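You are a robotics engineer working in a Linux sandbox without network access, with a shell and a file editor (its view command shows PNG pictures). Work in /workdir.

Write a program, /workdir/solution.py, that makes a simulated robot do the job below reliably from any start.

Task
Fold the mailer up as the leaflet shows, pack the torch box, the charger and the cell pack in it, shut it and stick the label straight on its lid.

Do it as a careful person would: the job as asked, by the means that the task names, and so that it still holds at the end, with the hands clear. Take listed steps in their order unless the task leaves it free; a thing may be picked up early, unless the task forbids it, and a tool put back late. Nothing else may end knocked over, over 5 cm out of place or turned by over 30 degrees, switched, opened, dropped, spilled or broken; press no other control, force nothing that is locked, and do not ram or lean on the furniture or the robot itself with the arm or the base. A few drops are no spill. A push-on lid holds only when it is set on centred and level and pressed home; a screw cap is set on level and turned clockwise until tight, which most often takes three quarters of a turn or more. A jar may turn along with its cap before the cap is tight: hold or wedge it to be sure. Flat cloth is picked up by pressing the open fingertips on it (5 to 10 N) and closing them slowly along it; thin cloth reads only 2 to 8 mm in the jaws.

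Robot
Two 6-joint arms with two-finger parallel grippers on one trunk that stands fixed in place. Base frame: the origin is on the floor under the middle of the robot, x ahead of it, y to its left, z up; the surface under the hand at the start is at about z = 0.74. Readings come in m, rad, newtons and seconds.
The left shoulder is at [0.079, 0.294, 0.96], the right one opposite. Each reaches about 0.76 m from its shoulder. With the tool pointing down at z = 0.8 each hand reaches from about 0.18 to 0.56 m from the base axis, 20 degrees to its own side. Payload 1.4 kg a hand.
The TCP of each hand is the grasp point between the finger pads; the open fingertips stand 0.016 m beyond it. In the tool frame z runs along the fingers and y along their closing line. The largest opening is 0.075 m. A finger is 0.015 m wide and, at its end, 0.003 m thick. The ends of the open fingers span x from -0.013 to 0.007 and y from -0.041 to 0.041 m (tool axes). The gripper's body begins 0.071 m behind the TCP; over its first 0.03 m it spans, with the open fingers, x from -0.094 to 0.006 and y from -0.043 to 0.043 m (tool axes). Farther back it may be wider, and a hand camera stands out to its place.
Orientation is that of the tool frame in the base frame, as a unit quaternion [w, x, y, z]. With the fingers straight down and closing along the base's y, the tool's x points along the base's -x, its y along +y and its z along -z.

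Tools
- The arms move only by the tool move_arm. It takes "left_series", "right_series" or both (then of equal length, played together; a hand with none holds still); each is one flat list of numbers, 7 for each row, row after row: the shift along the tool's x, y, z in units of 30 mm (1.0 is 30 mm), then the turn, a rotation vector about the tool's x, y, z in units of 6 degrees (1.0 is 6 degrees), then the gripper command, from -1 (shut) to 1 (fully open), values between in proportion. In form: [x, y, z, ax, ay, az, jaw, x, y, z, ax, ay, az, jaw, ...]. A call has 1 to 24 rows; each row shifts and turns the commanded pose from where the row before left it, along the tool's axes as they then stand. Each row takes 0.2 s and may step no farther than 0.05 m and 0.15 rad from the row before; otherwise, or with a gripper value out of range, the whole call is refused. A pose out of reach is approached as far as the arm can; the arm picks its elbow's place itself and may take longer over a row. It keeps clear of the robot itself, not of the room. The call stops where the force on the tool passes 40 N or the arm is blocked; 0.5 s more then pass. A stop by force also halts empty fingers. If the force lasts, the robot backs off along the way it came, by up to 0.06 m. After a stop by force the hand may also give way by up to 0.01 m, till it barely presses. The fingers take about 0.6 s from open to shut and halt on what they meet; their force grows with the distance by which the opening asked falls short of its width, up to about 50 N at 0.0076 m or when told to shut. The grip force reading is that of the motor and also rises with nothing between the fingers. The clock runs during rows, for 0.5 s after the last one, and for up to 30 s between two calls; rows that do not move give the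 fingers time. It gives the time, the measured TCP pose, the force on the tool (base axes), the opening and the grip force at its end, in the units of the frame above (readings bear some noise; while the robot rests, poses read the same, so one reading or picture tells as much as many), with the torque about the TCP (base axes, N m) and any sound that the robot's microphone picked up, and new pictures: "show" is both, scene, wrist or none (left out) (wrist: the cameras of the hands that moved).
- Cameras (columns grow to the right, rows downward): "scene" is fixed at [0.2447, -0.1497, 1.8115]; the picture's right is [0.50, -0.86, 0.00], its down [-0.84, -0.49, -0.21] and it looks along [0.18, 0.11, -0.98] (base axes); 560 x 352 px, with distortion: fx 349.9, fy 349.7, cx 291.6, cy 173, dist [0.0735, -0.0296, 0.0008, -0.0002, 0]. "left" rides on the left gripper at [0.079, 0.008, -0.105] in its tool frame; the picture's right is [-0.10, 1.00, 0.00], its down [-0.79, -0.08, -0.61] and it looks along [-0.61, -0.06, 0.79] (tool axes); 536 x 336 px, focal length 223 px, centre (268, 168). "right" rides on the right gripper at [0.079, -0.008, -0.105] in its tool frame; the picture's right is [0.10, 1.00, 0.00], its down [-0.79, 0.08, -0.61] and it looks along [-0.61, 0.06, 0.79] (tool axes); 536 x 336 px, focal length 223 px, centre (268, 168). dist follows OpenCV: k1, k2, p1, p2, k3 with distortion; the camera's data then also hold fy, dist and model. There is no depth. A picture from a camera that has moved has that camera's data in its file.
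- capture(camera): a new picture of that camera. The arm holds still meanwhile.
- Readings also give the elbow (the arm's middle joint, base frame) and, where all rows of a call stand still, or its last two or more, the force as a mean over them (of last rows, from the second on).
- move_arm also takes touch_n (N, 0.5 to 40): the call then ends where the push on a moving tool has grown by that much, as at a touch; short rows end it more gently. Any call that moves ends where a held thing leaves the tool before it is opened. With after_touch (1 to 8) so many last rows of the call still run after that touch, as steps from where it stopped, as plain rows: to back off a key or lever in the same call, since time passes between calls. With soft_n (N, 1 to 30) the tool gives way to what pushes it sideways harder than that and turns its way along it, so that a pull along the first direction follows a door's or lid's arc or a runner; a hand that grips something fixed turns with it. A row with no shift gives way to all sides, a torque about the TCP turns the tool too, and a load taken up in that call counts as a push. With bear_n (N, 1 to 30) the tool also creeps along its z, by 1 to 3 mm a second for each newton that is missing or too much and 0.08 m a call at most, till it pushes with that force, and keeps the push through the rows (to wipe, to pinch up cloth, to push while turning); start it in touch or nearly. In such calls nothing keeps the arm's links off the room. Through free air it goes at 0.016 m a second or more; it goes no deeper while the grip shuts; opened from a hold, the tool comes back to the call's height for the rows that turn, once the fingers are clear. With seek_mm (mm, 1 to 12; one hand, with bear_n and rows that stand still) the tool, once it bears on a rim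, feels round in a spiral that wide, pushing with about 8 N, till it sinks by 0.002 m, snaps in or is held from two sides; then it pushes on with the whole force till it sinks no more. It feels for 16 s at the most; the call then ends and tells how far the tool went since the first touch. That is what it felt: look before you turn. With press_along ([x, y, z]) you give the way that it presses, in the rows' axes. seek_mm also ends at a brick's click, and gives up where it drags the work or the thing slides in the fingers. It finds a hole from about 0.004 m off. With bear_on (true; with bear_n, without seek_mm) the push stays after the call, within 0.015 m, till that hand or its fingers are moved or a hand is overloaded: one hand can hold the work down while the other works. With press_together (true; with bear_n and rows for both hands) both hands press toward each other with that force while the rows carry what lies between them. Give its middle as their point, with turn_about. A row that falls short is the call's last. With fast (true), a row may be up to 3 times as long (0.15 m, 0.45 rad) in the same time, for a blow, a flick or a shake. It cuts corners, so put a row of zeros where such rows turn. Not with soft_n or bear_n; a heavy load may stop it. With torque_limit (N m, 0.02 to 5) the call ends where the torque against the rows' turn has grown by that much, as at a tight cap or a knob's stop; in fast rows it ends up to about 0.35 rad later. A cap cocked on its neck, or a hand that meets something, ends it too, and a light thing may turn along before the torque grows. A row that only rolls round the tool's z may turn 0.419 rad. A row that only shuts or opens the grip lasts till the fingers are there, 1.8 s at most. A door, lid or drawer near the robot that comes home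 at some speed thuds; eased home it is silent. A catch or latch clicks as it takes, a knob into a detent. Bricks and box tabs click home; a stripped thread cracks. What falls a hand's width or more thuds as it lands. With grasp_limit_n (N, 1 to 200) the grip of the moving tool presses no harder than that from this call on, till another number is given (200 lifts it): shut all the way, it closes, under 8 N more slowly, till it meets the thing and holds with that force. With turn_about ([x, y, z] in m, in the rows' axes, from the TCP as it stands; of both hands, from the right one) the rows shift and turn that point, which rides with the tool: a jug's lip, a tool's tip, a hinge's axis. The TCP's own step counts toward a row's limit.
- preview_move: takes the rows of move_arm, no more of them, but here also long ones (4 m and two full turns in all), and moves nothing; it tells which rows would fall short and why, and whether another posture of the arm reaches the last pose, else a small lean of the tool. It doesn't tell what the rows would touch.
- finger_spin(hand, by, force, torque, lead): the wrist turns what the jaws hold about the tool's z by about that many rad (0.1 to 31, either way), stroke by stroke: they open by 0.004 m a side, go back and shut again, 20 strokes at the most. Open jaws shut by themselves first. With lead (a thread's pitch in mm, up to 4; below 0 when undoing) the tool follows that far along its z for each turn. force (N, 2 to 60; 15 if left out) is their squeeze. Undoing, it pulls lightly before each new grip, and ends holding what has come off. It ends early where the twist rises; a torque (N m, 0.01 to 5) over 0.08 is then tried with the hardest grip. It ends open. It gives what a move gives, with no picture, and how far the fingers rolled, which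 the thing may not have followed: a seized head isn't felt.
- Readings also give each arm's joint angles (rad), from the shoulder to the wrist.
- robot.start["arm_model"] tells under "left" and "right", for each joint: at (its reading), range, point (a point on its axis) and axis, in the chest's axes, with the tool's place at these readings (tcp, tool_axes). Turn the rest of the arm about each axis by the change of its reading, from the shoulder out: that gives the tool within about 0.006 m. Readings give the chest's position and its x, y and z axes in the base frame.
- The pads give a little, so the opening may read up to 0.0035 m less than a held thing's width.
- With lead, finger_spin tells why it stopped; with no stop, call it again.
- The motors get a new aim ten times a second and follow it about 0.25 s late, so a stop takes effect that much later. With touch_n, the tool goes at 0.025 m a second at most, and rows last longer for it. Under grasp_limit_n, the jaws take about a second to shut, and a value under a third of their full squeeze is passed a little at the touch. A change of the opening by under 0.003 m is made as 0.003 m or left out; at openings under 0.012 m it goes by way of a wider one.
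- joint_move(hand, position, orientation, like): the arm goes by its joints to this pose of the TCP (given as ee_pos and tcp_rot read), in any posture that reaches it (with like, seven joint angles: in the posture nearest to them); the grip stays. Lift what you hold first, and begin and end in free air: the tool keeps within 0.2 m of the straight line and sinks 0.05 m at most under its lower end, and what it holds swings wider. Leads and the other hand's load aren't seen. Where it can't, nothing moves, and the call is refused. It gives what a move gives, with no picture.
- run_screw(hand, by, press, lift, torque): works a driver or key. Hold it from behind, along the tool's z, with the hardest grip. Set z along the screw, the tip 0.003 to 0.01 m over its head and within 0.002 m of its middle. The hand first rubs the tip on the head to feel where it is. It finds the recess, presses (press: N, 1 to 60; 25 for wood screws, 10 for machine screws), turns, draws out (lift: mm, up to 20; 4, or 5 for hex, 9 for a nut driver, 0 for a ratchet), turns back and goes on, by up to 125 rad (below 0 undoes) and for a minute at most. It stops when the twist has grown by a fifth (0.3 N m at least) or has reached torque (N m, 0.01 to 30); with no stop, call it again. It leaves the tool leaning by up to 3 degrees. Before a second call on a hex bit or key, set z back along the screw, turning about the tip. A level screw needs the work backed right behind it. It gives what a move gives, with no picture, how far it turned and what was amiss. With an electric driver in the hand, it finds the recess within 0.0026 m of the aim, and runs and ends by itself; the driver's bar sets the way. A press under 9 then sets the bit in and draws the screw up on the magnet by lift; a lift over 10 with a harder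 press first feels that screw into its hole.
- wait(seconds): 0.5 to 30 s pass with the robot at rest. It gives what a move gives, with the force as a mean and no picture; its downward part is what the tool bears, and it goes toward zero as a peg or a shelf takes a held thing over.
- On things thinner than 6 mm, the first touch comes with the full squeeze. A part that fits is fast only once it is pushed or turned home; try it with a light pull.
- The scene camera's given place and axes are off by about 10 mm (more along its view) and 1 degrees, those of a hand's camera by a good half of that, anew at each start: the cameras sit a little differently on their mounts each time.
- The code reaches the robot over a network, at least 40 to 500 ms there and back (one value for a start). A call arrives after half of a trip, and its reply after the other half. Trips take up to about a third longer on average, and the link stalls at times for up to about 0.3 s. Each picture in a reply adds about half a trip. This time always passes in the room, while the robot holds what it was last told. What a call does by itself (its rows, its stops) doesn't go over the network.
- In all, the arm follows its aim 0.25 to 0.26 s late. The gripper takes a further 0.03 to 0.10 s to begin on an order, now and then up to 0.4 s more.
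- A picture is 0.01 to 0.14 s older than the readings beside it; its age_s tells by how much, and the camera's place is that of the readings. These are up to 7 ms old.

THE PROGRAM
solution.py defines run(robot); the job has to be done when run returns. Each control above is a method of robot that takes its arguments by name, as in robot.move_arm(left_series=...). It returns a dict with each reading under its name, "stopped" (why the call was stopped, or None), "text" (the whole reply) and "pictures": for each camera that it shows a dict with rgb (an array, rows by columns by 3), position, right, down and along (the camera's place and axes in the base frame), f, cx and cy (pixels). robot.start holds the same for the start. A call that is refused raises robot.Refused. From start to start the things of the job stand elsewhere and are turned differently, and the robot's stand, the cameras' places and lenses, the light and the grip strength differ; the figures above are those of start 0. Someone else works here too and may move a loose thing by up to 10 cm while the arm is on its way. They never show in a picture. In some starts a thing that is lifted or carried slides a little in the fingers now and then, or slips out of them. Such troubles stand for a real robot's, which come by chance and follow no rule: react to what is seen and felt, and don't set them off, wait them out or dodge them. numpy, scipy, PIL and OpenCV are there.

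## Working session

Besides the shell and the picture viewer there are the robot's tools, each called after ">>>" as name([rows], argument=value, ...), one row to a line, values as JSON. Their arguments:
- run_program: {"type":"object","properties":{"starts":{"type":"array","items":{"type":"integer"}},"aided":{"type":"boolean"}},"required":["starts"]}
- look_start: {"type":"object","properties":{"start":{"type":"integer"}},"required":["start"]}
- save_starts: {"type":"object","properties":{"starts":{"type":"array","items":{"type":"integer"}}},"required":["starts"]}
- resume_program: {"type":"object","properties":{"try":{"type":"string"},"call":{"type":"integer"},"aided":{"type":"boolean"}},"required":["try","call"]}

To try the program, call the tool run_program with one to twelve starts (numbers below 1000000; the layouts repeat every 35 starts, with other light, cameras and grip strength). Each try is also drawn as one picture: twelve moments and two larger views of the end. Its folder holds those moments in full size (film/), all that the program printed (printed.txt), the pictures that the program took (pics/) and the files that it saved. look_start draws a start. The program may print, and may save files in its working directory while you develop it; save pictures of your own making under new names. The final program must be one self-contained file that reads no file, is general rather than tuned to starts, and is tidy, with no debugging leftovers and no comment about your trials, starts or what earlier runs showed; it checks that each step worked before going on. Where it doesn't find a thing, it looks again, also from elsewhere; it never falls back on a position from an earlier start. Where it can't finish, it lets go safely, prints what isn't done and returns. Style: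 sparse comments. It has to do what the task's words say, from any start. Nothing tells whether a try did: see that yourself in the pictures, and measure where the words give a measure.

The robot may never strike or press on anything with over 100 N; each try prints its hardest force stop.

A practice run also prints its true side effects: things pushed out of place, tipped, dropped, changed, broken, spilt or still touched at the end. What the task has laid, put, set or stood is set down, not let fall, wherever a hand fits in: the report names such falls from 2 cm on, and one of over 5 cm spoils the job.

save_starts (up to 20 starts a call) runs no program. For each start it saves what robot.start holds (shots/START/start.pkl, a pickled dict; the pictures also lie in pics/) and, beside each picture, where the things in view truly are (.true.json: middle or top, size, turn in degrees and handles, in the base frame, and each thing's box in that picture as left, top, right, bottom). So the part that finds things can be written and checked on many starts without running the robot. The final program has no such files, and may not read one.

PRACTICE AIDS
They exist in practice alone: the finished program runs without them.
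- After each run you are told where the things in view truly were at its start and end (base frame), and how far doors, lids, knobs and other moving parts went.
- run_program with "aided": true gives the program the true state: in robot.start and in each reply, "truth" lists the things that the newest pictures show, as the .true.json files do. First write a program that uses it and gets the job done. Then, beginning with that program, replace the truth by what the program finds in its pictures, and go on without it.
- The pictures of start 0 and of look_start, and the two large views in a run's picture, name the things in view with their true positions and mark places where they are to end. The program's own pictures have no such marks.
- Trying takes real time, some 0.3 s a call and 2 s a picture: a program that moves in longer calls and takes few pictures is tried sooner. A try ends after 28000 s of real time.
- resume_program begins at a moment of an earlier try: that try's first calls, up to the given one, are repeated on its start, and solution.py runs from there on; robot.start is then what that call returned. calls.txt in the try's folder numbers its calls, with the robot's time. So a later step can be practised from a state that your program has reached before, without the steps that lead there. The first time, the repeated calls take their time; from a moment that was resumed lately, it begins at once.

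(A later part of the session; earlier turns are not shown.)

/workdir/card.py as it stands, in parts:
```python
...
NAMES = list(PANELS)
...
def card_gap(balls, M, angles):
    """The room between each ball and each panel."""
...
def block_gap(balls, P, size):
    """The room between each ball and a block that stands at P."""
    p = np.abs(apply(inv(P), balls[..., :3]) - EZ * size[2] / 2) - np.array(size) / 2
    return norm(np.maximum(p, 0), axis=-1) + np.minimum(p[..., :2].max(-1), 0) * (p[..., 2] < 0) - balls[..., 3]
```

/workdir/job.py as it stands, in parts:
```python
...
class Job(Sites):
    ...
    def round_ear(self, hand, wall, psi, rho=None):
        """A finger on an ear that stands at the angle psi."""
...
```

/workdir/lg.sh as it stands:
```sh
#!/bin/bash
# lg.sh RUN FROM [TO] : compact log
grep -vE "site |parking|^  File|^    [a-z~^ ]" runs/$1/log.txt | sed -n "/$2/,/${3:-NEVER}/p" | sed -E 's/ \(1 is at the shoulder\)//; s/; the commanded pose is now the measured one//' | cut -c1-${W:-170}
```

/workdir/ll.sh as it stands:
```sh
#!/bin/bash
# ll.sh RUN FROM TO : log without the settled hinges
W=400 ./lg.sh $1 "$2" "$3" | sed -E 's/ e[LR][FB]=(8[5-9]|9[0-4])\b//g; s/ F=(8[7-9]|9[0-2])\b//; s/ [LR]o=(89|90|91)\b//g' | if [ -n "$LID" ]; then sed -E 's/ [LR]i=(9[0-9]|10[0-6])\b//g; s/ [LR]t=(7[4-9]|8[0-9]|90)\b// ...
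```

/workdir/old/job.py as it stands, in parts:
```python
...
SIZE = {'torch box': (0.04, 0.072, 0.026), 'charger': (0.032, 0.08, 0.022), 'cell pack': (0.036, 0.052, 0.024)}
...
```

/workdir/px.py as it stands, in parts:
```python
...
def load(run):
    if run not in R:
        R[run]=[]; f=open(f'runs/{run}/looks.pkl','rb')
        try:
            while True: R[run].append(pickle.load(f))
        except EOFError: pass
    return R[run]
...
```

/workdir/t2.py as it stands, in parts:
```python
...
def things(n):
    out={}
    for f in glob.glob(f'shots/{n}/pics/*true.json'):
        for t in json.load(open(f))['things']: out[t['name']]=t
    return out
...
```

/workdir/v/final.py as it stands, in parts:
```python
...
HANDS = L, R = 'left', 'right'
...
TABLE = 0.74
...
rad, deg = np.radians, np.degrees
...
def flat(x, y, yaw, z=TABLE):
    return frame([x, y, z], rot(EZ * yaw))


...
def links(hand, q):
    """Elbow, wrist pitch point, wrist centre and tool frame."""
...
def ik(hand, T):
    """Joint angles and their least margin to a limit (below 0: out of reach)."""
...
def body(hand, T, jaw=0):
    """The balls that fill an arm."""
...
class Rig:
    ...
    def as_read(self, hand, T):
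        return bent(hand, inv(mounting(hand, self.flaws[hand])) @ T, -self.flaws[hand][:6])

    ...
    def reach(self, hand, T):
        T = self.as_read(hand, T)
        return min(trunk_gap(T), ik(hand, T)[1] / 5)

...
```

View /workdir/runs/111_start0/film.png

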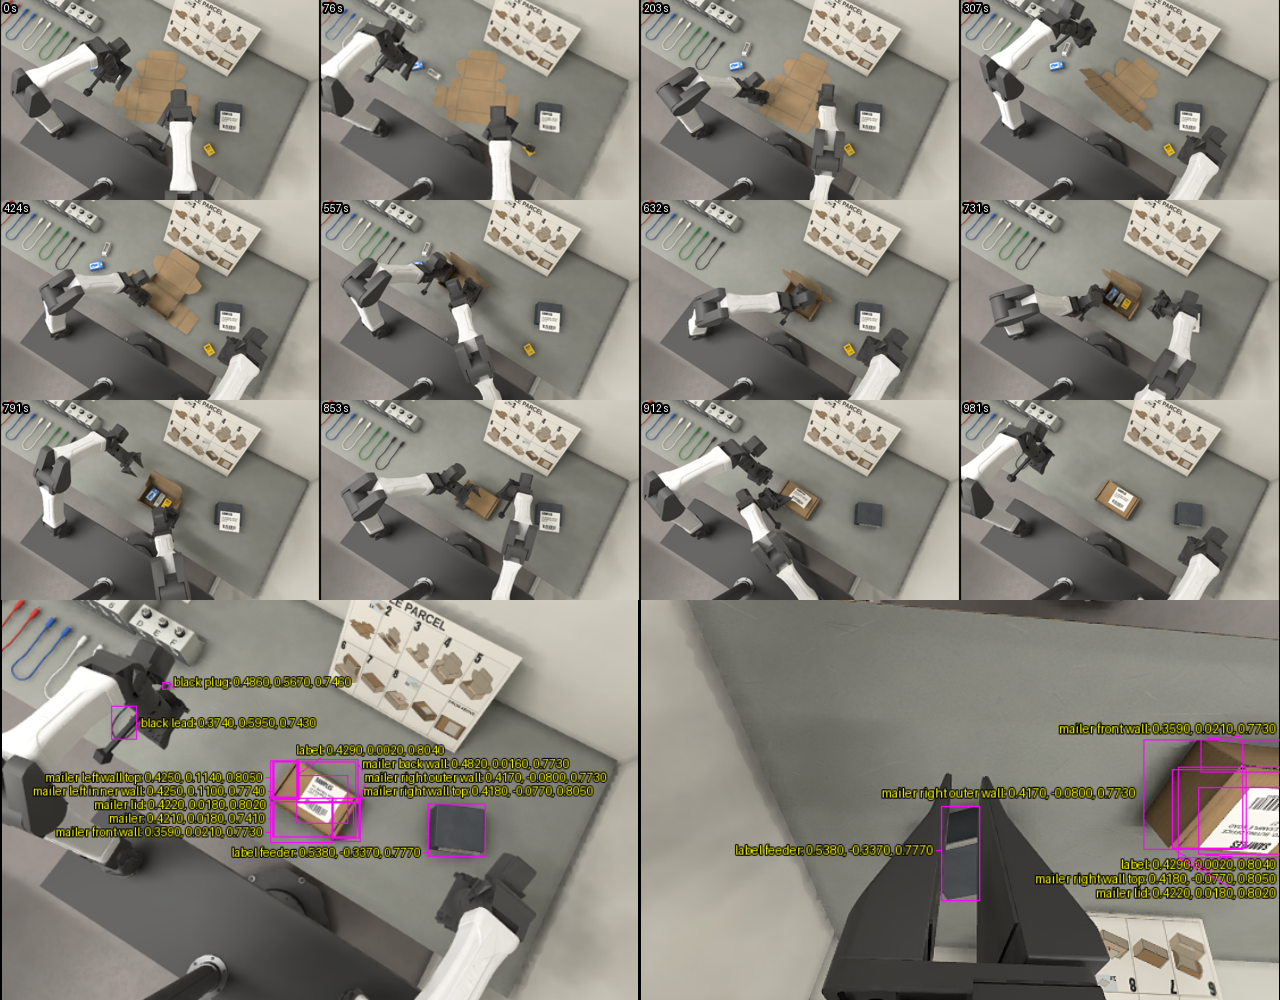

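```bash
cd /workdir && grep "site" runs/111_start4/log.txt | sed -E 's/\|.*//' | cut -c1-100; C=170 ./ll.sh 111_start4 "== front" NEVER | head -70
```

```text
#13 site flat (361 75 -92) 0.0006517 0.02297 0 1 
#13 site left ears (356 27 -93) 0.001152 0.02723 0 1 
#13 site right ears (366 209 -85) 0.01085 0.0222 0 1 
#13 site left side (409 83 -104) 0.003969 0.02201 0 1 
#13 site right side (377 289 -73) 0.02554 0.02214 2.75e-05 1 
#13 site packing (420 24 -89) 8.987e-05 0.04184 0 0.033 
== front #234 t=427 real=1043 cpu=48
   ! #236 left hand : row 1 (row 1: joint 4 at its end; short by 0.006 m and 0.052 rad)
#238 behind l tip -134 80 15 F -3 6 -3 w0.0 | B=57 eLB=7 wL=14 floor=2 (372 31 -93)
#239 arc 0.002324 l tip -115 44 40 F -3 4 -3 w0.0 | eLB=62 wL=14 floor=2 (371 31 -93)
#240 arc 0.008388 l tip -51 70 20 F -1 -3 4 w0.0 | B=47 eLB=172 wL=14 floor=2 (372 30 -93)
   look #243 q0.80 lead 6/3 dM 0 -1 0.2
#243 off | wL=14 floor=2 (372 30 -93)
#246 arc 0.01477 l tip -123 -41 33 F -2 -4 -0 w0.0 | eLF=27 (382 20 -95)
#247 arc 0.015 l tip -62 -53 37 F -1 4 0 w0.0 | eLF=171 (369 25 -92)
#250 in doubt 1.987 | (369 26 -93)
   look #254 q0.85 lead 7/3 dM -1 -1 0.6
#254 off | B=48 (369 26 -93)
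#257 taken l tip -63 -61 35 F 0 2 0 w2.6 | (369 27 -93)
   look #265 q0.84 dM 2 -3 1.2
#265 carried (366 209 -85) l tip -67 -61 35 F -0 -3 0 w2.6 | B=49 wL=14 (381 208 -86)
   ! #267 stopped in row 2 (right hand): the force on the tool passed its limit at 40 N (the readings are from after the stop)
   ! #268 stopped in row 5 (right hand): the force on the tool passed its limit at 40 N (the readings are from after the stop)
#268 behind r tip 193 78 8 F -0 6 -1 w0.0 | (379 208 -86)
#268 blocked r tip 193 78 8 F -0 6 -1 w0.0 | = (379 208 -86)
   ! #269 right hand : row 3 (row 3: the arm can't take that pose from this posture; short by 0.008 m and 0.0 rad) / stopped in row 4 (right hand): the force on the tool 
   look #272 q0.62 dM 0 -2 0.4
#275 behind r tip 135 99 27 F -1 8 -3 w0.0 | = (377 207 -87)
#276 arc 0.01452 r tip 121 61 44 F -1 4 -3 w0.0 | eRB=30 (377 208 -87)
#277 arc 0.05384 r tip 70 113 48 F 11 -0 4 w3.7 | Lo=3 eRB=20 wR=63 floor=3 (404 258 -65)
#280 in doubt 2.826 | Lo=5 eRB=20 wR=32 floor=5 (383 215 -84)
   look #284 q0.44 lead 1/3 dM -1 -1 0.5 Lo-5 B+8 lid-8
#284 off | Lo=5 B=68 lid=9 wL=14 floor=5 (383 215 -84)
#287 behind r tip 134 81 25 F 2 -6 3 w0.0 | Lo=5 eRB=20 wR=32 floor=5 (383 214 -84)
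#288 arc 0.007369 r tip 118 38 31 F 1 3 -4 w0.0 | Lo=5 eRB=44 wR=32 floor=5 (381 213 -85)
#289 arc 0.02903 r tip 73 87 30 F 3 0 1 w0.0 | Lo=3 Ro=-2 B=63 eRB=127 wR=56 floor=3 (386 235 -78)
   look #292 q0.50 lead 5/3 dM -1 -2 0.2 eRB+21 wR-56
   OVERRIDE eRB wR
#292 off | Lo=3 eRB=67 wR=56 floor=3 (380 218 -84)
Traceback (most recent call last):
<run_path>.Stuck: could not fold in an ear
```

```bash
cd /workdir && for s in 31 30; do C=150 ./ll.sh 111_start$s "== upright" "== left" | grep -E "pinch|palm|again|locked|rolled|ease " | sed -E 's/ \([-0-9 ]+\)$//' | head -24; echo; done; grep -h "locked" runs/111_start*/log.txt | sed -E 's/^#[0-9]+ //; s/ \|.*//' | sort | uniq -c
```

```text
#246 ease 0.002734 r tip 93 28 12 F 1 0 4 w2.5 | Li=4 Lt=5 Lo=62 B=80 wL=-2 wR=46
#256 pinch 25 l tip -95 16 18 F 0 -2 4 w9.1 | Li=123 Lt=56 B=81 wR=45
#257 palm 8 l tip -95 15 17 F 0 -8 25 w8.7 | Li=120 Lt=60 B=82 wR=43
#258 palm 16 l tip -94 13 13 F -1 -4 27 w8.7 | Li=119 Lt=60 B=82 wR=43
#260 palm 22 l tip -95 10 11 F -0 -3 33 w8.8 | Li=115 Lt=64 B=83 wR=42
#261 palm 27 l tip -95 10 10 F 0 -4 33 w8.8 | Li=114 Lt=66 B=83 wR=42
#263 ease 0.002334 r tip 94 24 10 F -1 1 5 w2.6 | Li=112 Lt=68 B=83 wR=41
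#264 again l tip -90 15 14 F 1 -0 18 w31.8 | Li=84 Lt=77 B=83 wR=41
#265 pinch 25 l tip -94 17 17 F 0 -1 -0 w8.8 | Li=111 Lt=70 B=83 wR=41
#266 palm 8 l tip -94 17 16 F -0 -6 21 w9.1 | Li=108 Lt=72 B=83 wR=40
#267 palm 16 l tip -95 15 13 F -0 -5 26 w9.1 | Li=107 Lt=74 B=83 wR=40
#269 palm 22 l tip -95 12 10 F -1 -4 30 w9.2 | Li=100 Lt=80 B=84 wR=39
#273 locked 2 | Li=100 Lt=80 B=84 wL=-2 wR=39

#207 ease 0.001573 r tip 92 34 12 F 2 -1 5 w2.7 | Li=4 Lt=4 Lo=63 wL=-2
#208 ease 0.001794 r tip 92 34 12 F 3 -1 3 w2.7 | =
#209 ease 0.002865 r tip 92 36 13 F 1 -1 2 w2.7 | Li=4 Lt=4 Lo=64 wL=-2
#218 pinch 25 l tip -94 22 20 F 1 0 -0 w8.6 | Li=122 Lt=57 B=85
#219 palm 8 l tip -93 21 17 F -1 -3 13 w9.0 | Li=119 Lt=60 B=85
#220 palm 16 l tip -93 20 15 F -2 -3 20 w9.0 | Li=116 Lt=64 B=85
#222 palm 22 l tip -94 17 12 F -1 -2 25 w9.0 | Li=114 Lt=66 B=85
#223 palm 27 l tip -95 13 6 F 0 -2 25 w9.0 | Li=112 Lt=68 B=85
#225 ease 0.001889 r tip 96 33 12 F 1 -2 5 w2.7 | Li=109 Lt=71 B=86
#226 ease 0.00237 r tip 96 33 12 F 1 -2 3 w2.7 | =
#228 again l tip -90 20 15 F 2 2 12 w32.0 | Li=94 Lt=68 B=86
#229 pinch 25 l tip -93 23 19 F -1 -2 0 w9.0 | Li=111 Lt=69 B=85
#230 palm 8 l tip -93 21 16 F -1 -1 13 w9.4 | Li=110 Lt=70 B=85
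#231 palm 16 l tip -92 20 14 F -1 -1 19 w9.4 | Li=107 Lt=73 B=85
#233 palm 22 l tip -94 18 11 F -1 -3 23 w9.4 | Li=102 Lt=78 B=86
#234 palm 27 l tip -95 14 5 F -1 -1 26 w9.4 | Li=100 Lt=80 B=86
#238 locked 2 | Li=100 Lt=79 B=86 wL=-2

      1 blocked r tip 193 78 8 F -0 6 -1 w0.0
     18 locked 2
```

```bash
cd /workdir && cat px.py | head -30; ls runs/111_start4/; sed -n '264,272p' runs/111_start4/calls.txt | cut -c1-420; grep -n "" runs/111_start4/log.txt | sed -n '/#265 carried/,/#272/p' | cut -c1-260
```

```text
# px.py RUN scale cols CALL:cam ... -> v/a.png from looks.pkl
import sys,pickle,cv2,numpy as np
run,s,c=sys.argv[1],float(sys.argv[2]),int(sys.argv[3]); R={}
def load(run):
    if run not in R:
        R[run]=[]; f=open(f'runs/{run}/looks.pkl','rb')
        try:
            while True: R[run].append(pickle.load(f))
        except EOFError: pass
    return R[run]
ims=[]
for a in sys.argv[4:]:
    if a[0]=='@': run=a[1:]; continue
    n,cam=a.split(':'); r=min((r for r in load(run) if any(x[0][0]==cam[0] for x in r['shots'])),key=lambda r:abs(r['call']-int(n)))
    sh=[x for x in r['shots'] if x[0][0]==cam[0]][0]; im=cv2.imdecode(sh[1]['rgb'],1)[...,::-1]
    if cam[0]!='s': im=im[::-1,::-1]
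    im=cv2.resize(np.ascontiguousarray(im),None,fx=s,fy=s,interpolation=cv2.INTER_CUBIC if s>1 else cv2.INTER_AREA)
    cv2.putText(im,'%s %d %s'%(run,r['call'],sh[0]),(3,14),0,.5,(0,0,255),1); ims.append(im)
H=max(i.shape[0] for i in ims);W=max(i.shape[1] for i in ims)
ims=[cv2.copyMakeBorder(i,0,H-i.shape[0],0,W-i.shape[1],0) for i in ims]
while len(ims)%c: ims.append(ims[0]*0)
cv2.imwrite('v/a.png',np.vstack([np.hstack(ims[i:i+c]) for i in range(0,len(ims),c)]))
calib.pkl
calls.txt
ck_back.pkl
ck_front.pkl
ck_parked.pkl
ck_survey.pkl
film
film.png
log.txt
looks.pkl
pics
printed.txt
solution.py
264 495.7 s capture
265 496.3 s capture
266 502.9 s move_arm
267 504.6 s move_arm
268 506.5 s move_arm
269 508.6 s move_arm
270 509.0 s capture
271 509.5 s capture
272 510.1 s capture
113:#265 carried (366 209 -85) l tip -67 -61 35 F -0 -3 0 w2.6 | F=89 B=49 eLF=91 eLB=90 wL=14 (381 208 -86)
114:   ! #267 stopped in row 2 (right hand): the force on the tool passed its limit at 40 N (the readings are from after the stop); the commanded pose is now the measured one
115:   ! #268 stopped in row 5 (right hand): the force on the tool passed its limit at 40 N (the readings are from after the stop); the commanded pose is now the measured one
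116:#268 behind r tip 193 78 8 F -0 6 -1 w0.0 | F=89 eLF=91 eLB=90 (379 208 -86)
117:#268 blocked r tip 193 78 8 F -0 6 -1 w0.0 | = (379 208 -86)
118:   ! #269 right hand : row 3 (row 3: the arm can't take that pose from this posture; short by 0.008 m and 0.0 rad) / stopped in row 4 (right hand): the force on the tool passed its limit at 40 N (the readings a
119:   look #272 q0.62 dM 0 -2 0.4
```

```bash
cd /workdir && for s in 31 30 10; do W=400 ./lg.sh 111_start$s "== left" | grep -oE "^#[0-9]+ [a-z0-9]+|Lt=[0-9]+" | awk '/^#/{c=$0;next} $0!=p{printf "%s %s; ",c,$0; p=$0}'; echo; done; grep -h "force on the tool passed\|blocked" runs/111_start{0,2,9,10,13,15,21,30,31}/log.txt -B1 -A1 | cut -c1-170
```

```text
#277 hold Lt=80; #303 not Lt=77; #319 not Lt=75; #352 carried Lt=74; #457 70 Lt=73; #478 grip Lt=72; 
#241 hold Lt=79; #259 25 Lt=78; #282 found Lt=77; #396 grip Lt=75; 
#309 hold Lt=80; #351 found Lt=79; #474 grip Lt=78; 
#259 palm 22 l tip -92 6 9 F 1 -6 33 w9.0 | Li=109 Lt=71 Lo=90 B=91 eLF=90 eRF=91 eLB=90 wL=-2 (399 99 -103)
   ! #260 stopped in row 5 (left hand): the force on the tool passed its limit at 41 N (the readings are from after the stop); the commanded pose is now the measured one
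#261 palm 27 l tip -92 12 16 F 0 1 3 w9.0 | Li=108 Lt=72 Lo=90 B=91 eLF=90 eRF=91 eLB=90 (401 100 -103)
--
#655 hover feeder (465 -352 -127) off 14 6 -9 | Li=99 Lt=80 Lo=90 Ri=97 Rt=82 Ro=90 F=89 B=91 lid=91 
   ! #658 stopped in row 4 (right hand): the force on the tool passed its limit at 52 N (the readings are from after the stop); the commanded pose is now the measured one
#658 under [-28.7 -47.1 21] [-30 -21.1 1.11] label in tool [29.7 -3.53 56.5] on box (358 20 -29) tilt 0 z [0.814, 0.816] feeder [0.478, -0.339, 0.777] | = 
   ! #659 stopped in row 6 (right hand): the force on the tool passed its limit at 45 N (the readings are from after the stop); the commanded pose is now the measured one
#661 gripped 0 label in tool [26.3 -10.1 21.7] on box (359 23 -31) tilt 0 z [0.814, 0.816] feeder [0.482, -0.341, 0.777] | = 
```

```bash
cd /workdir && python px.py 111_start4 1.1 2 272:s 272:r 284:s 292:s && cat tp.py | head -30 && python - <<'P'
exec(open('/workdir/tp.py').read().split("if __name__")[0])
exec(compile(open('job.py').read()+open('job2.py').read(),'job','exec'))
import pickle
name,n,state,known=pickle.load(open('runs/111_start4/ck_front.pkl','rb'))
j=Job.__new__(Job); vars(j).update(state)
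j.M=flat(.381,.208,rad(-86)); j.angle.update(B=49)
for a in ((-10,100),(-12,85),(-18,None),(25,None),(70,None)):
    T=j.round_ear(R,'B',*a); q,m=ik(R,j.as_read(R,T)); b=body(R,T)
    print(a,deg(q).round(),'%.3f'%j.reach(R,T),{k:round(block_gap(b,P,SIZE[k]).min(),3) for k,P in j.things.items()},'low',((b[:,2]-b[:,3])[26:].min()-TABLE).round(3), np.round(links(R,q)[2],3))
P
```

```text
# planner on the 35 layouts with true places
exec(open('dev.py').read())
for f in ('world.py','eyes.py','hands.py','sites.py'): exec(compile(open(f).read(),f,'exec'))
LAY=pickle.load(open('layouts.pkl','rb'))
class F:
    def __init__(s,st): s.start=st
def fmt(P): return '(%.0f %.0f %.0f)'%(*P[:2,3]*1000,deg(heading(P)))
def say(j,*a,**k):
    if a[0]=='site' and (a[4]<.015 or a[5]>.003): print(a[1],fmt(a[2]),'%.0f/%.0f'%(a[4]*1000,a[5]*1000),end=' ')
Rig.say=say
def setup(i):
    j=Sites(F(pickle.load(open(f'shots/{i}/start.pkl','rb')))); P,T=LAY[i]
    j.foot=round((apply(P,[0,-.08,0])[0])/.05)*.05; j.things['leaflet']=flat(j.foot+.2,0,0)
    g=lambda n: flat(*T[n]['centre'][:2],rad(T[n]['yaw']))
    j.M=g('mailer'); j.angle={n:0 for n in NAMES}
    for n in ITEMS: j.things[n]=g(n)
    j.things['feeder']=g('label')@frame(EY*LABEL_OFFSET); j.wall=min(-.5,min(j.things[n][1,3] for n in ITEMS+('feeder',))-.11); j.level=TABLE+.005
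    j.bare=(PLAN[...,1]<max(.45,max(j.things[n][1,3] for n in ITEMS)+.06,j.things['feeder'][1,3]+.8))
    return j
if __name__=='__main__':
  for i in map(int,sys.argv[1:]):
    j=setup(i); t=time.process_time(); print(i,j.foot,end=' ')
    out=[]
    def park(name,keep):
        Q=j.parking(name,keep)
        if Q is None: out.append('stay'); return
        P=j.things[name]; m=max(j.best_grasp(name,[P,e],grasps((20,35,5,-10,50),(0,10,-10),(90,-90,0,180)[:4 if name[1]=='e' else 2]))[0] for e in (Q,Q@flat(0,0,np.pi,0)))
        mm=min([*block_gap(keep,Q,SIZE[name])]); out.append('%s %s>%s m%.0f g%.0f'%(name[:2],fmt(P),fmt(Q),mm*1000,m*1000) if min(m,mm)<.012 else 'move'); j.things[name]=Q
    j.park=park; j.plan()
    w=j.strokes(j.sites['flat']); c=card_balls(np.eye(4),{})
(-10, 100) [19. 93. 14. 63. 63. -2.] -0.012 {'leaflet': np.float64(0.002), 'feeder': np.float64(0.017), 'cell pack': np.float64(0.121), 'torch box': np.float64(0.476), 'charger': np.float64(0.422)} low 0.022 [ 0.579 -0.122  0.856]
(-12, 85) [20. 93. 14. 60. 63.  2.] -0.012 {'leaflet': np.float64(0.005), 'feeder': np.float64(0.029), 'cell pack': np.float64(0.133), 'torch box': np.float64(0.462), 'charger': np.float64(0.406)} low 0.023 [ 0.577 -0.107  0.857]
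(-18, None) [25. 94. 14. 53. 61. 13.] -0.012 {'leaflet': np.float64(0.018), 'feeder': np.float64(0.066), 'cell pack': np.float64(0.152), 'torch box': np.float64(0.419), 'charger': np.float64(0.364)} low 0.023 [ 0.569 -0.064  0.858]
(25, None) [25. 78. 45. 33. 69.  2.] 0.023 {'leaflet': np.float64(0.034), 'feeder': np.float64(0.069), 'cell pack': np.float64(0.146), 'torch box': np.float64(0.409), 'charger': np.float64(0.367)} low 0.032 [ 0.553 -0.066  0.864]
(70, None) [ 33.  52.  91. -12.  45.  11.] 0.135 {'leaflet': np.float64(0.141), 'feeder': np.float64(0.127), 'cell pack': np.float64(0.17), 'torch box': np.float64(0.381), 'charger': np.float64(0.351)} low 0.048 [ 0.464 -0.042  0.916]
```

View /workdir/v/a.png

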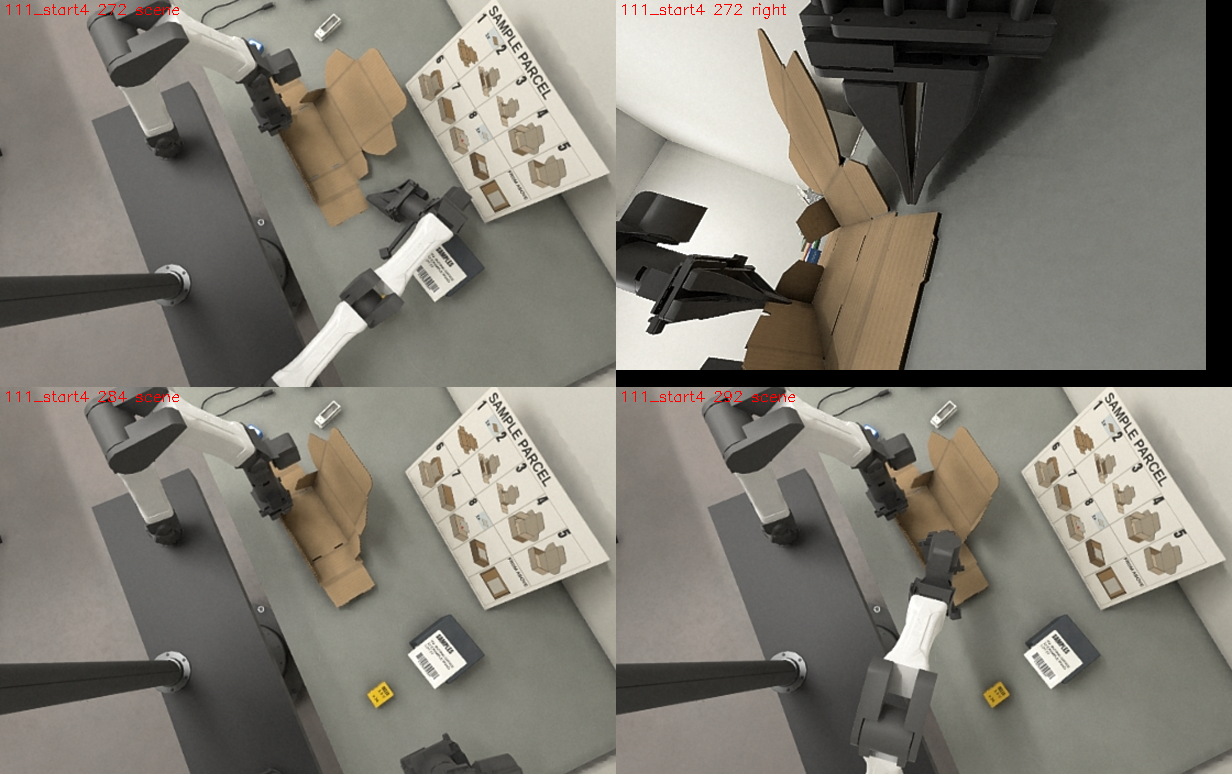

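```bash
cd /workdir && LID=1 C=190 ./ll.sh 111_start15 "== shut" | grep -v "look #" | sed -E 's/\|.*//; s/tilt 0 z \[0.814, 0.816\]//' | head -22; echo; grep -h "hover feeder\|found feeder" runs/111_start*/log.txt | sed -E 's/.*(hover|found) feeder (\([^)]*\)) off ([-0-9 ]*)\|.*/\1 \3/' | tr '\n' ';'; echo; for s in 0 2 9 10 13 15 21 30 31; do echo "$s: $(sed -n '/== parked/,$p' runs/111_start$s/log.txt | grep -oE '^#[0-9]+ (ear |raised|back |over|off|blocked|in doubt|ear held|not rolled|locked|again|hold |pick|SLIPPED|wing|bent|turned|landed|shut|gripped|seen|ROUTE|taken|pin )' | sed -E 's/^#[0-9]+ //' | sort | uniq -c | awk '{printf "%s%s=%s ", $2,$3,$1}')"; done
```

```text
== shut #649 t=1201 real=3413 cpu=125
#652 found feeder (465 -337 -119) off 0 -1 -2 
#652 label (-1, 10) 35 88 0.033 
#655 hover feeder (465 -352 -127) off 14 6 -9 
   ! #658 stopped in row 4 (right hand): the force on the tool passed its limit at 52 N (the readings are from after the stop)
#658 under [-28.7 -47.1 21] [-30 -21.1 1.11] label in tool [29.7 -3.53 56.5] on box (358 20 -29)  feeder [0.478, -0.339, 0.777] 
   ! #659 stopped in row 6 (right hand): the force on the tool passed its limit at 45 N (the readings are from after the stop)
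#661 gripped 0 label in tool [26.3 -10.1 21.7] on box (359 23 -31)  feeder [0.482, -0.341, 0.777] 
#662 peel 0.014 0.008038 [1.4 0.8 0.1] label in tool [28.3 2.28 32.7] on box (359 23 -31)  feeder [0.482, -0.341, 0.777] 
#663 peel 0.02 0.01343 [1.6 0 -0.4] label in tool [28.9 12 38] on box (359 23 -31)  feeder [0.482, -0.341, 0.777] 
#676 seen -0.9088 (-16 -16 24) label in tool [379 39.1 17.3] on box (359 23 -31)  feeder [0.482, -0.341, 0.777] 
#676 found feeder (468 -339 -120) off 1 -1 -1 
#676 label (-1, 10) 35 88 0.033 
#679 hover feeder (469 -354 -128) off 14 7 -9 
#681 under [-27.8 -21.5 0.877] [-30 -21.1 1.11] label in tool [23.2 -6.77 23.6] on box (359 23 -31)  feeder [0.482, -0.341, 0.777] 
#684 gripped 0.0009 label in tool [20 -23.2 5.33] on box (369 23 -34) tilt 1 z [0.814, 0.86] feeder [0.482, -0.341, 0.777] 
#685 peel 0.014 0.007257 [-1.9 1.3 0.2] label in tool [23.5 -21 8.13] on box (369 23 -34) tilt 23 z [0.814, 0.87] feeder [0.482, -0.341, 0.777] 
#686 peel 0.02 0.01701 [0.4 0.7 0.6] label in tool [25.2 -22.8 13.6] on box (386 50 -35) tilt 25 z [0.815, 0.88] feeder [0.482, -0.341, 0.777] 
#695 seen 0.4783 (-12 -10 22) label in tool [21.5 12.8 37.2] on box (3 -6 16) tilt 41 z [0.814, 0.889] feeder [0.482, -0.341, 0.777] 
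#697 label in tool [21.4 -12.9 38] on box (17 9 0) tilt 5 z [0.805, 0.825] feeder [0.482, -0.341, 0.777] 
#705 label in tool [-117 377 141] on box (16 8 3) tilt 2 z [0.802, 0.807] feeder [0.482, -0.341, 0.777] 
#717 seen 0.8467 (0 8 3) label in tool [-117 377 141] on box (16 8 3) tilt 2 z [0.802, 0.806] feeder [0.482, -0.341, 0.777] 

found -1 2 0 ;found 0 2 0 ;hover 1 3 0 ;found 3 1 -0 ;found -3 -3 3 ;hover 1 4 0 ;found -5 2 1 ;found -4 3 1 ;hover -6 3 2 ;found -5 4 -0 ;hover -4 4 0 ;found -0 -1 -1 ;found 0 -1 -2 ;hover 14 6 -9 ;found 1 -1 -1 ;hover 14 7 -9 ;found 1 1 -1 ;found -1 1 -1 ;hover 8 6 -8 ;found -1 -1 -2 ;found -0 -1 -1 ;hover 2 1 -0 ;found 0 1 -0 ;found 1 -2 -1 ;found 1 1 -2 ;hover -10 2 4 ;found 1 -1 -1 ;found 1 -2 -1 ;hover -1 -1 -0 ;found -2 -2 -0 ;found 2 -3 -1 ;found 1 -3 -1 ;found 2 0 -1 ;hover 11 4 -9 ;
0: ROUTE=1 back=2 bent=2 ear=1 earheld=1 gripped=1 hold=3 landed=1 locked=2 off=4 over=2 pick=3 pin=2 raised=1 seen=2 shut=2 taken=1 turned=1 wing=4 
2: again=1 back=2 bent=2 ear=1 earheld=1 gripped=1 hold=3 indoubt=1 landed=1 locked=2 off=4 over=2 pick=3 pin=2 raised=1 seen=2 shut=2 taken=1 turned=1 wing=4 
9: back=2 bent=2 ear=1 earheld=2 gripped=1 hold=3 indoubt=1 landed=1 locked=2 off=4 over=2 pick=3 pin=2 raised=1 seen=2 shut=2 taken=1 turned=1 wing=4 
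10: ROUTE=1 back=2 bent=2 ear=1 earheld=2 gripped=1 hold=3 indoubt=2 landed=1 locked=2 off=4 over=2 pick=3 pin=2 raised=1 seen=2 shut=2 taken=1 turned=1 wing=4 
13: ROUTE=1 again=1 back=2 bent=2 ear=1 earheld=2 gripped=2 hold=3 indoubt=2 landed=1 locked=2 off=5 over=2 pick=3 pin=2 raised=1 seen=2 shut=2 taken=1 turned=1 wing=4 
15: back=2 bent=2 ear=1 earheld=2 gripped=2 hold=3 indoubt=1 landed=1 locked=2 off=4 over=2 pick=3 pin=2 raised=1 seen=3 shut=2 taken=1 turned=1 wing=4 
21: back=2 bent=2 ear=1 earheld=1 gripped=1 hold=3 landed=1 locked=2 off=4 over=2 pick=4 pin=2 raised=1 seen=2 shut=2 taken=1 turned=1 wing=4 
30: again=1 back=2 bent=2 ear=1 earheld=1 gripped=1 hold=3 landed=1 locked=2 off=4 over=2 pick=3 pin=2 raised=1 seen=2 shut=2 taken=1 turned=1 wing=4 
31: again=1 back=2 bent=2 ear=1 earheld=1 gripped=1 hold=3 indoubt=1 landed=1 locked=2 notrolled=2 off=5 over=2 pick=3 pin=2 raised=1 seen=2 shut=2 taken=1 turned=1 wing=4 
```

```bash
cd /workdir && grep -h " seen " runs/111_start*/log.txt | sed -E 's/^#[0-9]+ //; s/ feeder.*//' | cut -c1-140; python px.py 111_start15 1 2 655:r 655:s
```

```text
seen 0.5834 (0 2 1) label in tool [19.1 10.9 58.2] on box (16 4 -4) tilt 40 z [0.818, 0.886]
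seen 0.8352 (2 8 1) label in tool [-111 371 144] on box (16 9 1) tilt 2 z [0.802, 0.806]
seen 0.6152 (2 -6 -1) label in tool [28.7 10.5 51.5] on box (19 0 -6) tilt 40 z [0.819, 0.887]
seen 0.8946 (0 6 1) label in tool [-112 375 144] on box (16 9 1) tilt 2 z [0.802, 0.806]
seen 0.6362 (2 -6 -1) label in tool [44.4 9.84 23.4] on box (17 -5 -5) tilt 39 z [0.822, 0.889]
seen 0.8482 (0 5 1) label in tool [-112 358 147] on box (15 6 2) tilt 2 z [0.802, 0.806]
seen -0.9088 (-16 -16 24) label in tool [379 39.1 17.3] on box (359 23 -31) tilt 0 z [0.814, 0.816]
seen 0.4783 (-12 -10 22) label in tool [21.5 12.8 37.2] on box (3 -6 16) tilt 41 z [0.814, 0.889]
seen 0.8467 (0 8 3) label in tool [-117 377 141] on box (16 8 3) tilt 2 z [0.802, 0.806]
seen 0.5851 (-9 -2 10) label in tool [29.7 11.8 44.1] on box (10 2 4) tilt 41 z [0.815, 0.887]
seen 0.8584 (5 8 -1) label in tool [-117 391 144] on box (21 9 -1) tilt 2 z [0.802, 0.806]
seen 0.6413 (-3 -3 1) label in tool [33.9 -13.7 46.3] on box (0 0 6) tilt 40 z [0.814, 0.884]
seen 0.8699 (-2 0 1) label in tool [-115 367 145] on box (-1 2 0) tilt 2 z [0.802, 0.806]
seen 0.7096 (12 -14 -9) label in tool [50.4 7.95 14.6] on box (27 -10 -14) tilt 27 z [0.836, 0.884]
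seen 0.8321 (2 0 -1) label in tool [-98.9 489 145] on box (16 3 -1) tilt 2 z [0.802, 0.806]
seen 0.5679 (3 0 -3) label in tool [35.9 7.04 47.2] on box (23 2 -8) tilt 40 z [0.822, 0.89]
seen 0.8391 (2 5 1) label in tool [-103 401 142] on box (18 4 0) tilt 2 z [0.802, 0.806]
seen 0.6384 (-10 9 10) label in tool [27.5 10.7 49.2] on box (4 7 5) tilt 41 z [0.815, 0.886]
seen 0.8838 (2 5 -1) label in tool [-105 424 143] on box (17 5 0) tilt 2 z [0.802, 0.806]
```

View /workdir/v/a.png

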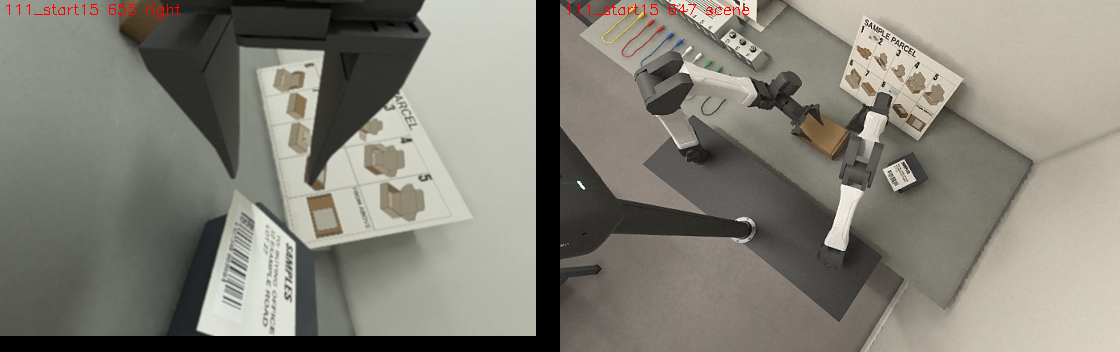

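```bash
cd /workdir && grep "site right ears" runs/111_start*/log.txt | sed -E 's/runs.111_start//; s/.log.txt:#[0-9]+ site right ears//; s/\|.*//' | cut -c1-50 | tr '\n' ';'; echo; C=130 ./ll.sh 111_start31 " taken l" "== ears" | head -24; echo; C=130 ./ll.sh 111_start13 "== front" "== ears" | grep -vE "taken|carried" | head -24; LID=1 C=150 ./ll.sh 111_start13 "== shut" | grep -E "hover|under|gripped|peel|!" | sed -E 's/\|.*//; s/ feeder \[.*//'
```

```text
0 (387 121 -87) 0.002093 0.02285 0 1 ;10 (364 166 -94) 0.006166 0.0318 0 1 ;13 (381 97 -88) 0.001005 0.0339 0 1 ;15 (382 94 -93) 0.0009238 0.05018 0 1 ;2 (368 212 -91) 0.01098 0.03502 0 1 ;21 (388 85 -88) 0.000542 0.02778 0 1 ;3 (366 246 -86) 0.01606 0.02212 6.875e-07 1 ;30 (352 36 -94) 0.00153 0.02443 0 1 ;31 (384 251 -89) 0.01627 0.02317 1.039e-07 1 ;4 (366 209 -85) 0.01085 0.0222 0 1 ;5 (377 198 -86) 0.009135 0.02211 0 1 ;9 (369 236 -88) 0.01433 0.02599 0 1 ;
#180 taken l tip -63 -62 35 F -1 2 0 w2.7 | (358 122 -80)
   look #188 q0.83 dM 0 1 -0.2
#188 carried (384 251 -89) l tip -64 -64 36 F 1 -1 2 w2.6 | B=47 wL=14 (376 257 -87)
   ! #190 right hand : row 7 (row 7: the arm is stretched; short by 0.009 m and 0.017 rad)
   ! #191 right hand : row 2 (row 2: the arm is stretched; short by 0.01 m and 0.0 rad)
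#192 behind r tip 140 91 15 F 2 -2 1 w0.0 | (376 257 -87)
#193 arc 0.009147 r tip 121 54 39 F -1 4 -2 w0.0 | wR=3 (378 261 -85)
#194 arc 0.07253 r tip 80 127 61 F 16 -2 8 w0.0 | wR=78 (392 307 -70)
   look #197 q0.44 lead 16/3 dM 1 1 -0.3 wR-56
   OVERRIDE wR
#197 off | Lo=2 wR=56 floor=2 (383 272 -84)
#200 behind r tip 136 82 24 F 2 -3 0 w0.0 | = (382 271 -85)
#201 arc 0.01205 r tip 122 39 27 F -3 6 -2 w0.0 | Lo=2 eRB=44 wR=56 floor=2 (381 270 -85)
#202 arc 0.004757 r tip 57 67 19 F 1 0 0 w0.0 | Lo=2 B=48 lid=9 eRB=172 wR=56 floor=2 (386 273 -84)
#205 in doubt 2.657 | wR=56 (385 273 -85)
   look #209 q0.73 lead 7/3 dM 2 1 0.2 B+9
#209 off | B=49 wL=13 (384 272 -85)
#212 arc 0.01151 r tip 115 -42 34 F 8 -6 1 w0.0 | eRF=62 (388 274 -84)
#213 arc 0.01012 r tip 56 -59 34 F -3 3 -1 w0.0 | eRF=170 (379 270 -86)
   look #216 q0.72 lead 9/3 dM 0 1 -0.3
#216 off | wR=56 (380 269 -86)
#216 ears | = (380 269 -86)
== ears #216 t=396 real=1258 cpu=47

== front #207 t=366 real=793 cpu=51
   ! #209 left hand : row 1 (row 1: joint 4 at its end; short by 0.009 m and 0.07 rad)
#211 behind l tip -134 84 12 F -1 3 -1 w0.0 | B=56 eLB=8 wL=15 (400 31 -88)
#212 arc 0.007393 l tip -116 49 37 F -2 3 -2 w0.0 | eLB=51 wL=15 (398 30 -88)
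#213 arc 0.003088 l tip -52 76 16 F -1 -1 4 w0.0 | B=24 eLB=172 wL=15 (400 28 -89)
#216 in doubt 3.954 | wL=15 (400 28 -89)
   look #220 q0.87 lead 12/3 dM -1 -2 0.6
#220 off | B=40 (400 28 -89)
#223 arc 0.01294 l tip -119 -41 33 F -1 -5 1 w0.0 | eLF=48 (404 23 -90)
#224 arc 0.01307 l tip -59 -55 36 F -1 4 0 w0.0 | eLF=171 (395 25 -88)
   look #227 q0.89 lead 6/3 dM 0 -1 0.6
#227 off | (395 26 -88)
   look #240 q0.87 dM 1 -3 1.3
   ! #242 right hand : row 3 (row 3: joint 4 at its end; short by 0.009 m and 0.0 rad)
#244 behind r tip 135 100 29 F 0 9 -1 w0.0 | B=42 (391 98 -88)
#245 arc 0.01073 r tip 113 57 55 F -0 2 -0 w0.0 | (383 102 -87)
#246 arc 0.01307 r tip 54 80 28 F 3 -2 3 w0.0 | B=39 (384 101 -87)
   look #249 q0.80 lead 6/3 dM 1 -2 0.9
#249 off | (384 101 -87)
#252 behind r tip 138 99 14 F 0 4 -0 w0.0 | = (384 101 -87)
#253 arc 0.01304 r tip 123 58 36 F 1 4 -2 w0.0 | eRB=40 (385 101 -87)
#254 arc 0.006843 r tip 59 79 16 F 3 -3 2 w0.0 | B=26 eRB=172 (388 103 -86)
#257 in doubt 3.458 | (388 102 -86)
   look #261 q0.90 lead 10/3 dM 1 -3 0.6
#554 hover feeder (636 -345 -104) off -6 3 2 
#557 under [-30.5 -19.8 3.98] [-30 -21.1 1.11] label in tool [41.7 -5.88 11.9] on box (346 209 -13) tilt 0 z [0.814, 0.816]
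#560 gripped 0 label in tool [35.8 -16.2 -1.28] on box (349 209 -13) tilt 0 z [0.814, 0.847]
#561 peel 0.014 0.007339 [1.4 -1.1 0.5] label in tool [37.2 -14.2 1.43] on box (349 209 -13) tilt 0 z [0.814, 0.847]
#562 peel 0.02 0.009149 [1.4 0 0] label in tool [37.2 -11.8 3.2] on box (349 209 -13) tilt 0 z [0.814, 0.847]
#563 peel 0.025 0.008821 [-3.5 1.5 -0.8] label in tool [35 -14.7 -1.11] on box (349 209 -13) tilt 0 z [0.814, 0.847]
#564 peel 0.03 0.009147 [-4.6 2.3 -0.6] label in tool [34.6 -14.1 -0.745] on box (349 209 -13) tilt 0 z [0.814, 0.847]
#572 hover feeder (636 -347 -106) off -4 4 0 
#575 under [-32.2 -21 3.58] [-30 -21.1 1.11] label in tool [42.5 -6.67 11.4] on box (346 209 -13) tilt 0 z [0.814, 0.816]
#578 gripped 0 label in tool [37.7 -16.2 -1.92] on box (350 210 -13) tilt 6 z [0.814, 0.851]
#579 peel 0.014 0.003349 [7.8 -1.7 0.8] label in tool [38.7 -13.7 0.42] on box (350 210 -13) tilt 7 z [0.814, 0.852]
#580 peel 0.02 0.01347 [2.8 -0.9 0.6] label in tool [41 -12.7 4.21] on box (354 229 -13) tilt 21 z [0.815, 0.862]
```

```bash
cd /workdir && C=150 ./ll.sh 111_start31 "== left" "== right" | sed -E 's/ L[it]=[0-9]+//g; s/ \([-0-9 ]+\)$//; s/ B=[0-9]+//; s/ wL=-2//' | grep -vE "^#[0-9]+ (45|25|10) " | head -36; grep -E "pick|SLIP|hover|put" runs/111_start21/log.txt | sed -E 's/\|.*//' | tail -12
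```

```text
== left #273 t=509 real=1743 cpu=54
#277 hold l tip -96 -7 26 F -1 -1 1 w8.8 | wR=39
   look #283 q0.80 dM 3 1 -0.3 Lo+6 B+8 lid-9
#283 carried (407 270 -76) l tip -98 -5 27 F 0 -3 1 w8.8 | lid=6
#287 eased r tip 120 26 124 F -3 4 0 w0.0 | wR=7
#290 tilted r tip 261 13 9 F 1 -1 1 w0.0 | lid=6 floor=7
#291 in r tip 207 12 10 F 1 -3 2 w0.0 | floor=7
   look #295 q0.82 lead 39/3 dM 1 1 -0.2 Lo+5 wR-7
#295 up r tip 168 11 63 F 1 -1 1 w69.8 | Ri=6 Rt=6 Ro=58 wR=7
#296 62 70 0 r tip 140 26 63 F 4 -0 1 w69.7 | Ro=69 wR=7
#297 62 70 0 r tip 119 39 63 F 12 -2 -1 w69.3 | Ri=-9 Rt=-8 Ro=78 wR=12
   look #303 q0.77 lead 20/3 dM 1 1 -0.4 Lt+5 Lo+5 B+10 wR-5
#303 not rolled True | Ro=40 wR=11
#306 tilted r tip 237 17 85 F 1 -4 1 w13.2 | Ro=40 lid=6 floor=7
#307 in r tip 191 16 60 F 1 -1 1 w0.0 | Ro=40 floor=7
   look #311 q0.76 dM 1 1 -0.4 Lt+5 Lo+5 wR-5
#311 up r tip 159 23 64 F 2 -2 2 w70.1 | Ri=2 Rt=2 Ro=66 wR=11
#312 62 70 0 r tip 140 29 63 F 4 2 -1 w70.0 | Ri=-3 Ro=71 wR=11
#313 62 70 0 r tip 119 42 64 F 12 0 0 w69.7 | Ri=-10 Rt=-8 Ro=78 wR=17
   look #319 q0.81 lead 15/3 dM 2 1 -0.3 Li-6 Lt+7 Lo+4 Rt+5 B+8
#319 not rolled True | Ro=42 wR=16
#322 eased r tip 118 25 127 F -3 2 0 w0.0 | Ro=42 wR=-3
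#325 tilted r tip 239 16 82 F -0 -2 0 w0.0 | Ro=42 lid=6 floor=7
#326 in r tip 191 13 57 F 1 -0 0 w0.0 | Ro=42 floor=7
   look #330 q0.71 dM 2 1 0.3 Li-6 Lt+7 Ri+5 Rt+4
#330 up r tip 160 25 64 F 0 -0 0 w70.2 | Ri=2 Rt=2 Ro=66 wR=-3
#331 62 70 0 r tip 124 18 64 F -1 3 -2 w70.2 | Ri=2 Rt=3 Ro=84 wR=-3
#332 62 70 0 r tip 82 18 78 F 6 -5 3 w70.3 | Ri=13 Rt=24 wR=-3
#336 0 38 -3.488 r tip 78 14 12 F 5 -2 5 w37.2 | Ri=53 Rt=99
#337 0 27 -4 r tip 84 16 13 F 7 -4 4 w28.1 | Ri=61 Rt=98
#339 pinch 25 r tip 93 21 17 F -3 3 0 w9.2 | Ri=106 Rt=74
#340 palm 8 r tip 93 18 14 F -1 -0 9 w9.1 | Ri=104 Rt=76
   ! #341 heard: click, click
#341 palm 16 r tip 93 16 10 F -2 2 17 w9.1 | Ri=99 Rt=81
   look #345 q0.65 dM 2 0 0.0 Li-7 Lt+7
#345 locked 2 | Ri=98 Rt=81 wR=-3
#320 hover torch box (473 415 75) off -2 7 -0 
#325 pick torch box [0.955 1.57 4.49] 0.0391 
#338 hover torch box (420 309 91) off -1 5 -1 
#343 pick torch box [-0.521 1.78 7.18] 0.0391 
#351 put l tip -34 6 9 F -0 -1 1 w39.1 
#363 hover charger (543 369 79) off -3 3 -2 
#367 pick charger [-0.392 0.783 4.67] 0.0314 
#377 put l tip -7 4 9 F 1 -0 0 w31.4 
#389 hover cell pack (376 -325 98) off 2 -0 0 
#394 pick cell pack [-1.47 0.326 5.85] 0.0358 
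#403 put r tip 35 6 11 F 1 -1 2 w35.7 
#513 hover feeder (581 -369 -63) off 2 1 -0 
```

```bash
cd /workdir && cat > eo.py <<'P'
exec(open('/workdir/tp.py').read().split("if __name__")[0])
exec(compile(open('job.py').read()+open('job2.py').read(),'job','exec'))
j=Job.__new__(Job); j.flaws={h:np.zeros(12) for h in HANDS}; j.M=flat(.37,.15,rad(-90))
def gaps(T,ang,hand=R):
    b=body(hand,T)[:-4]; g=card_gap(b,j.M,ang)*1000
    far=np.ones(len(b),bool); far[[0,1,2,3,13,14,15,16]]=False
    n=hand[0].upper(); k=NAMES.index
    return dict(w=g[:,k('w'+n)].min(),lid=g[:,[k('lid'),k('tuck')]].min(),flap=g[:,[k(n+p) for p in 'oti']].min(),F=g[:,[k('F'),k(f'e{n}F')]].min(),B=g[:,k('B')].min(),ear=g[far][:,k(f'e{n}B')].min(),table=(b[:,2]-b[:,3]).min()*1000-740)
if __name__=='__main__':
  for B in (40,47,55,62):
    print('B',B)
    for a in ((-12,85),(-18,60),(-18,None),(2,None),(22,None),(43,None),(63,None),(83,None),(103,None),(123,None),(143,None),(184,None)):
        j.angle=dict(B=B,lid=5,F=90,eRB=max(0,a[0]+8),wR=0); T=j.round_ear(R,'B',*a); g=gaps(T,j.angle)
        print('%d:w%.0f,l%.0f,f%.0f'%(a[0],g['w'],g['lid'],g['flap']),end=' ')
    print()
P
python eo.py
```

```text
B 40
-12:w59,l88,f42 -18:w40,l63,f39 -18:w25,l47,f32 2:w21,l49,f20 22:w20,l48,f25 43:w27,l48,f32 63:w42,l49,f38 83:w49,l49,f41 103:w52,l51,f41 123:w54,l49,f42 143:w51,l43,f43 184:w41,l28,f39 
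B 47
-12:w65,l89,f38 -18:w48,l65,f35 -18:w34,l49,f28 2:w25,l50,f20 22:w18,l48,f25 43:w22,l47,f32 63:w35,l46,f37 83:w45,l47,f39 103:w50,l49,f39 123:w52,l47,f41 143:w50,l42,f42 184:w40,l27,f39 
B 55
-12:w71,l91,f33 -18:w54,l68,f30 -18:w41,l52,f23 2:w31,l50,f20 22:w21,l47,f25 43:w18,l45,f31 63:w24,l44,f35 83:w30,l43,f37 103:w46,l45,f37 123:w49,l45,f39 143:w48,l40,f42 184:w38,l26,f39 
B 62
-12:w76,l93,f29 -18:w60,l70,f26 -18:w45,l54,f23 2:w37,l51,f20 22:w26,l48,f25 43:w18,l45,f30 63:w23,l44,f33 83:w25,l41,f34 103:w43,l43,f34 123:w47,l42,f37 143:w45,l38,f41 184:w36,l23,f42 
```

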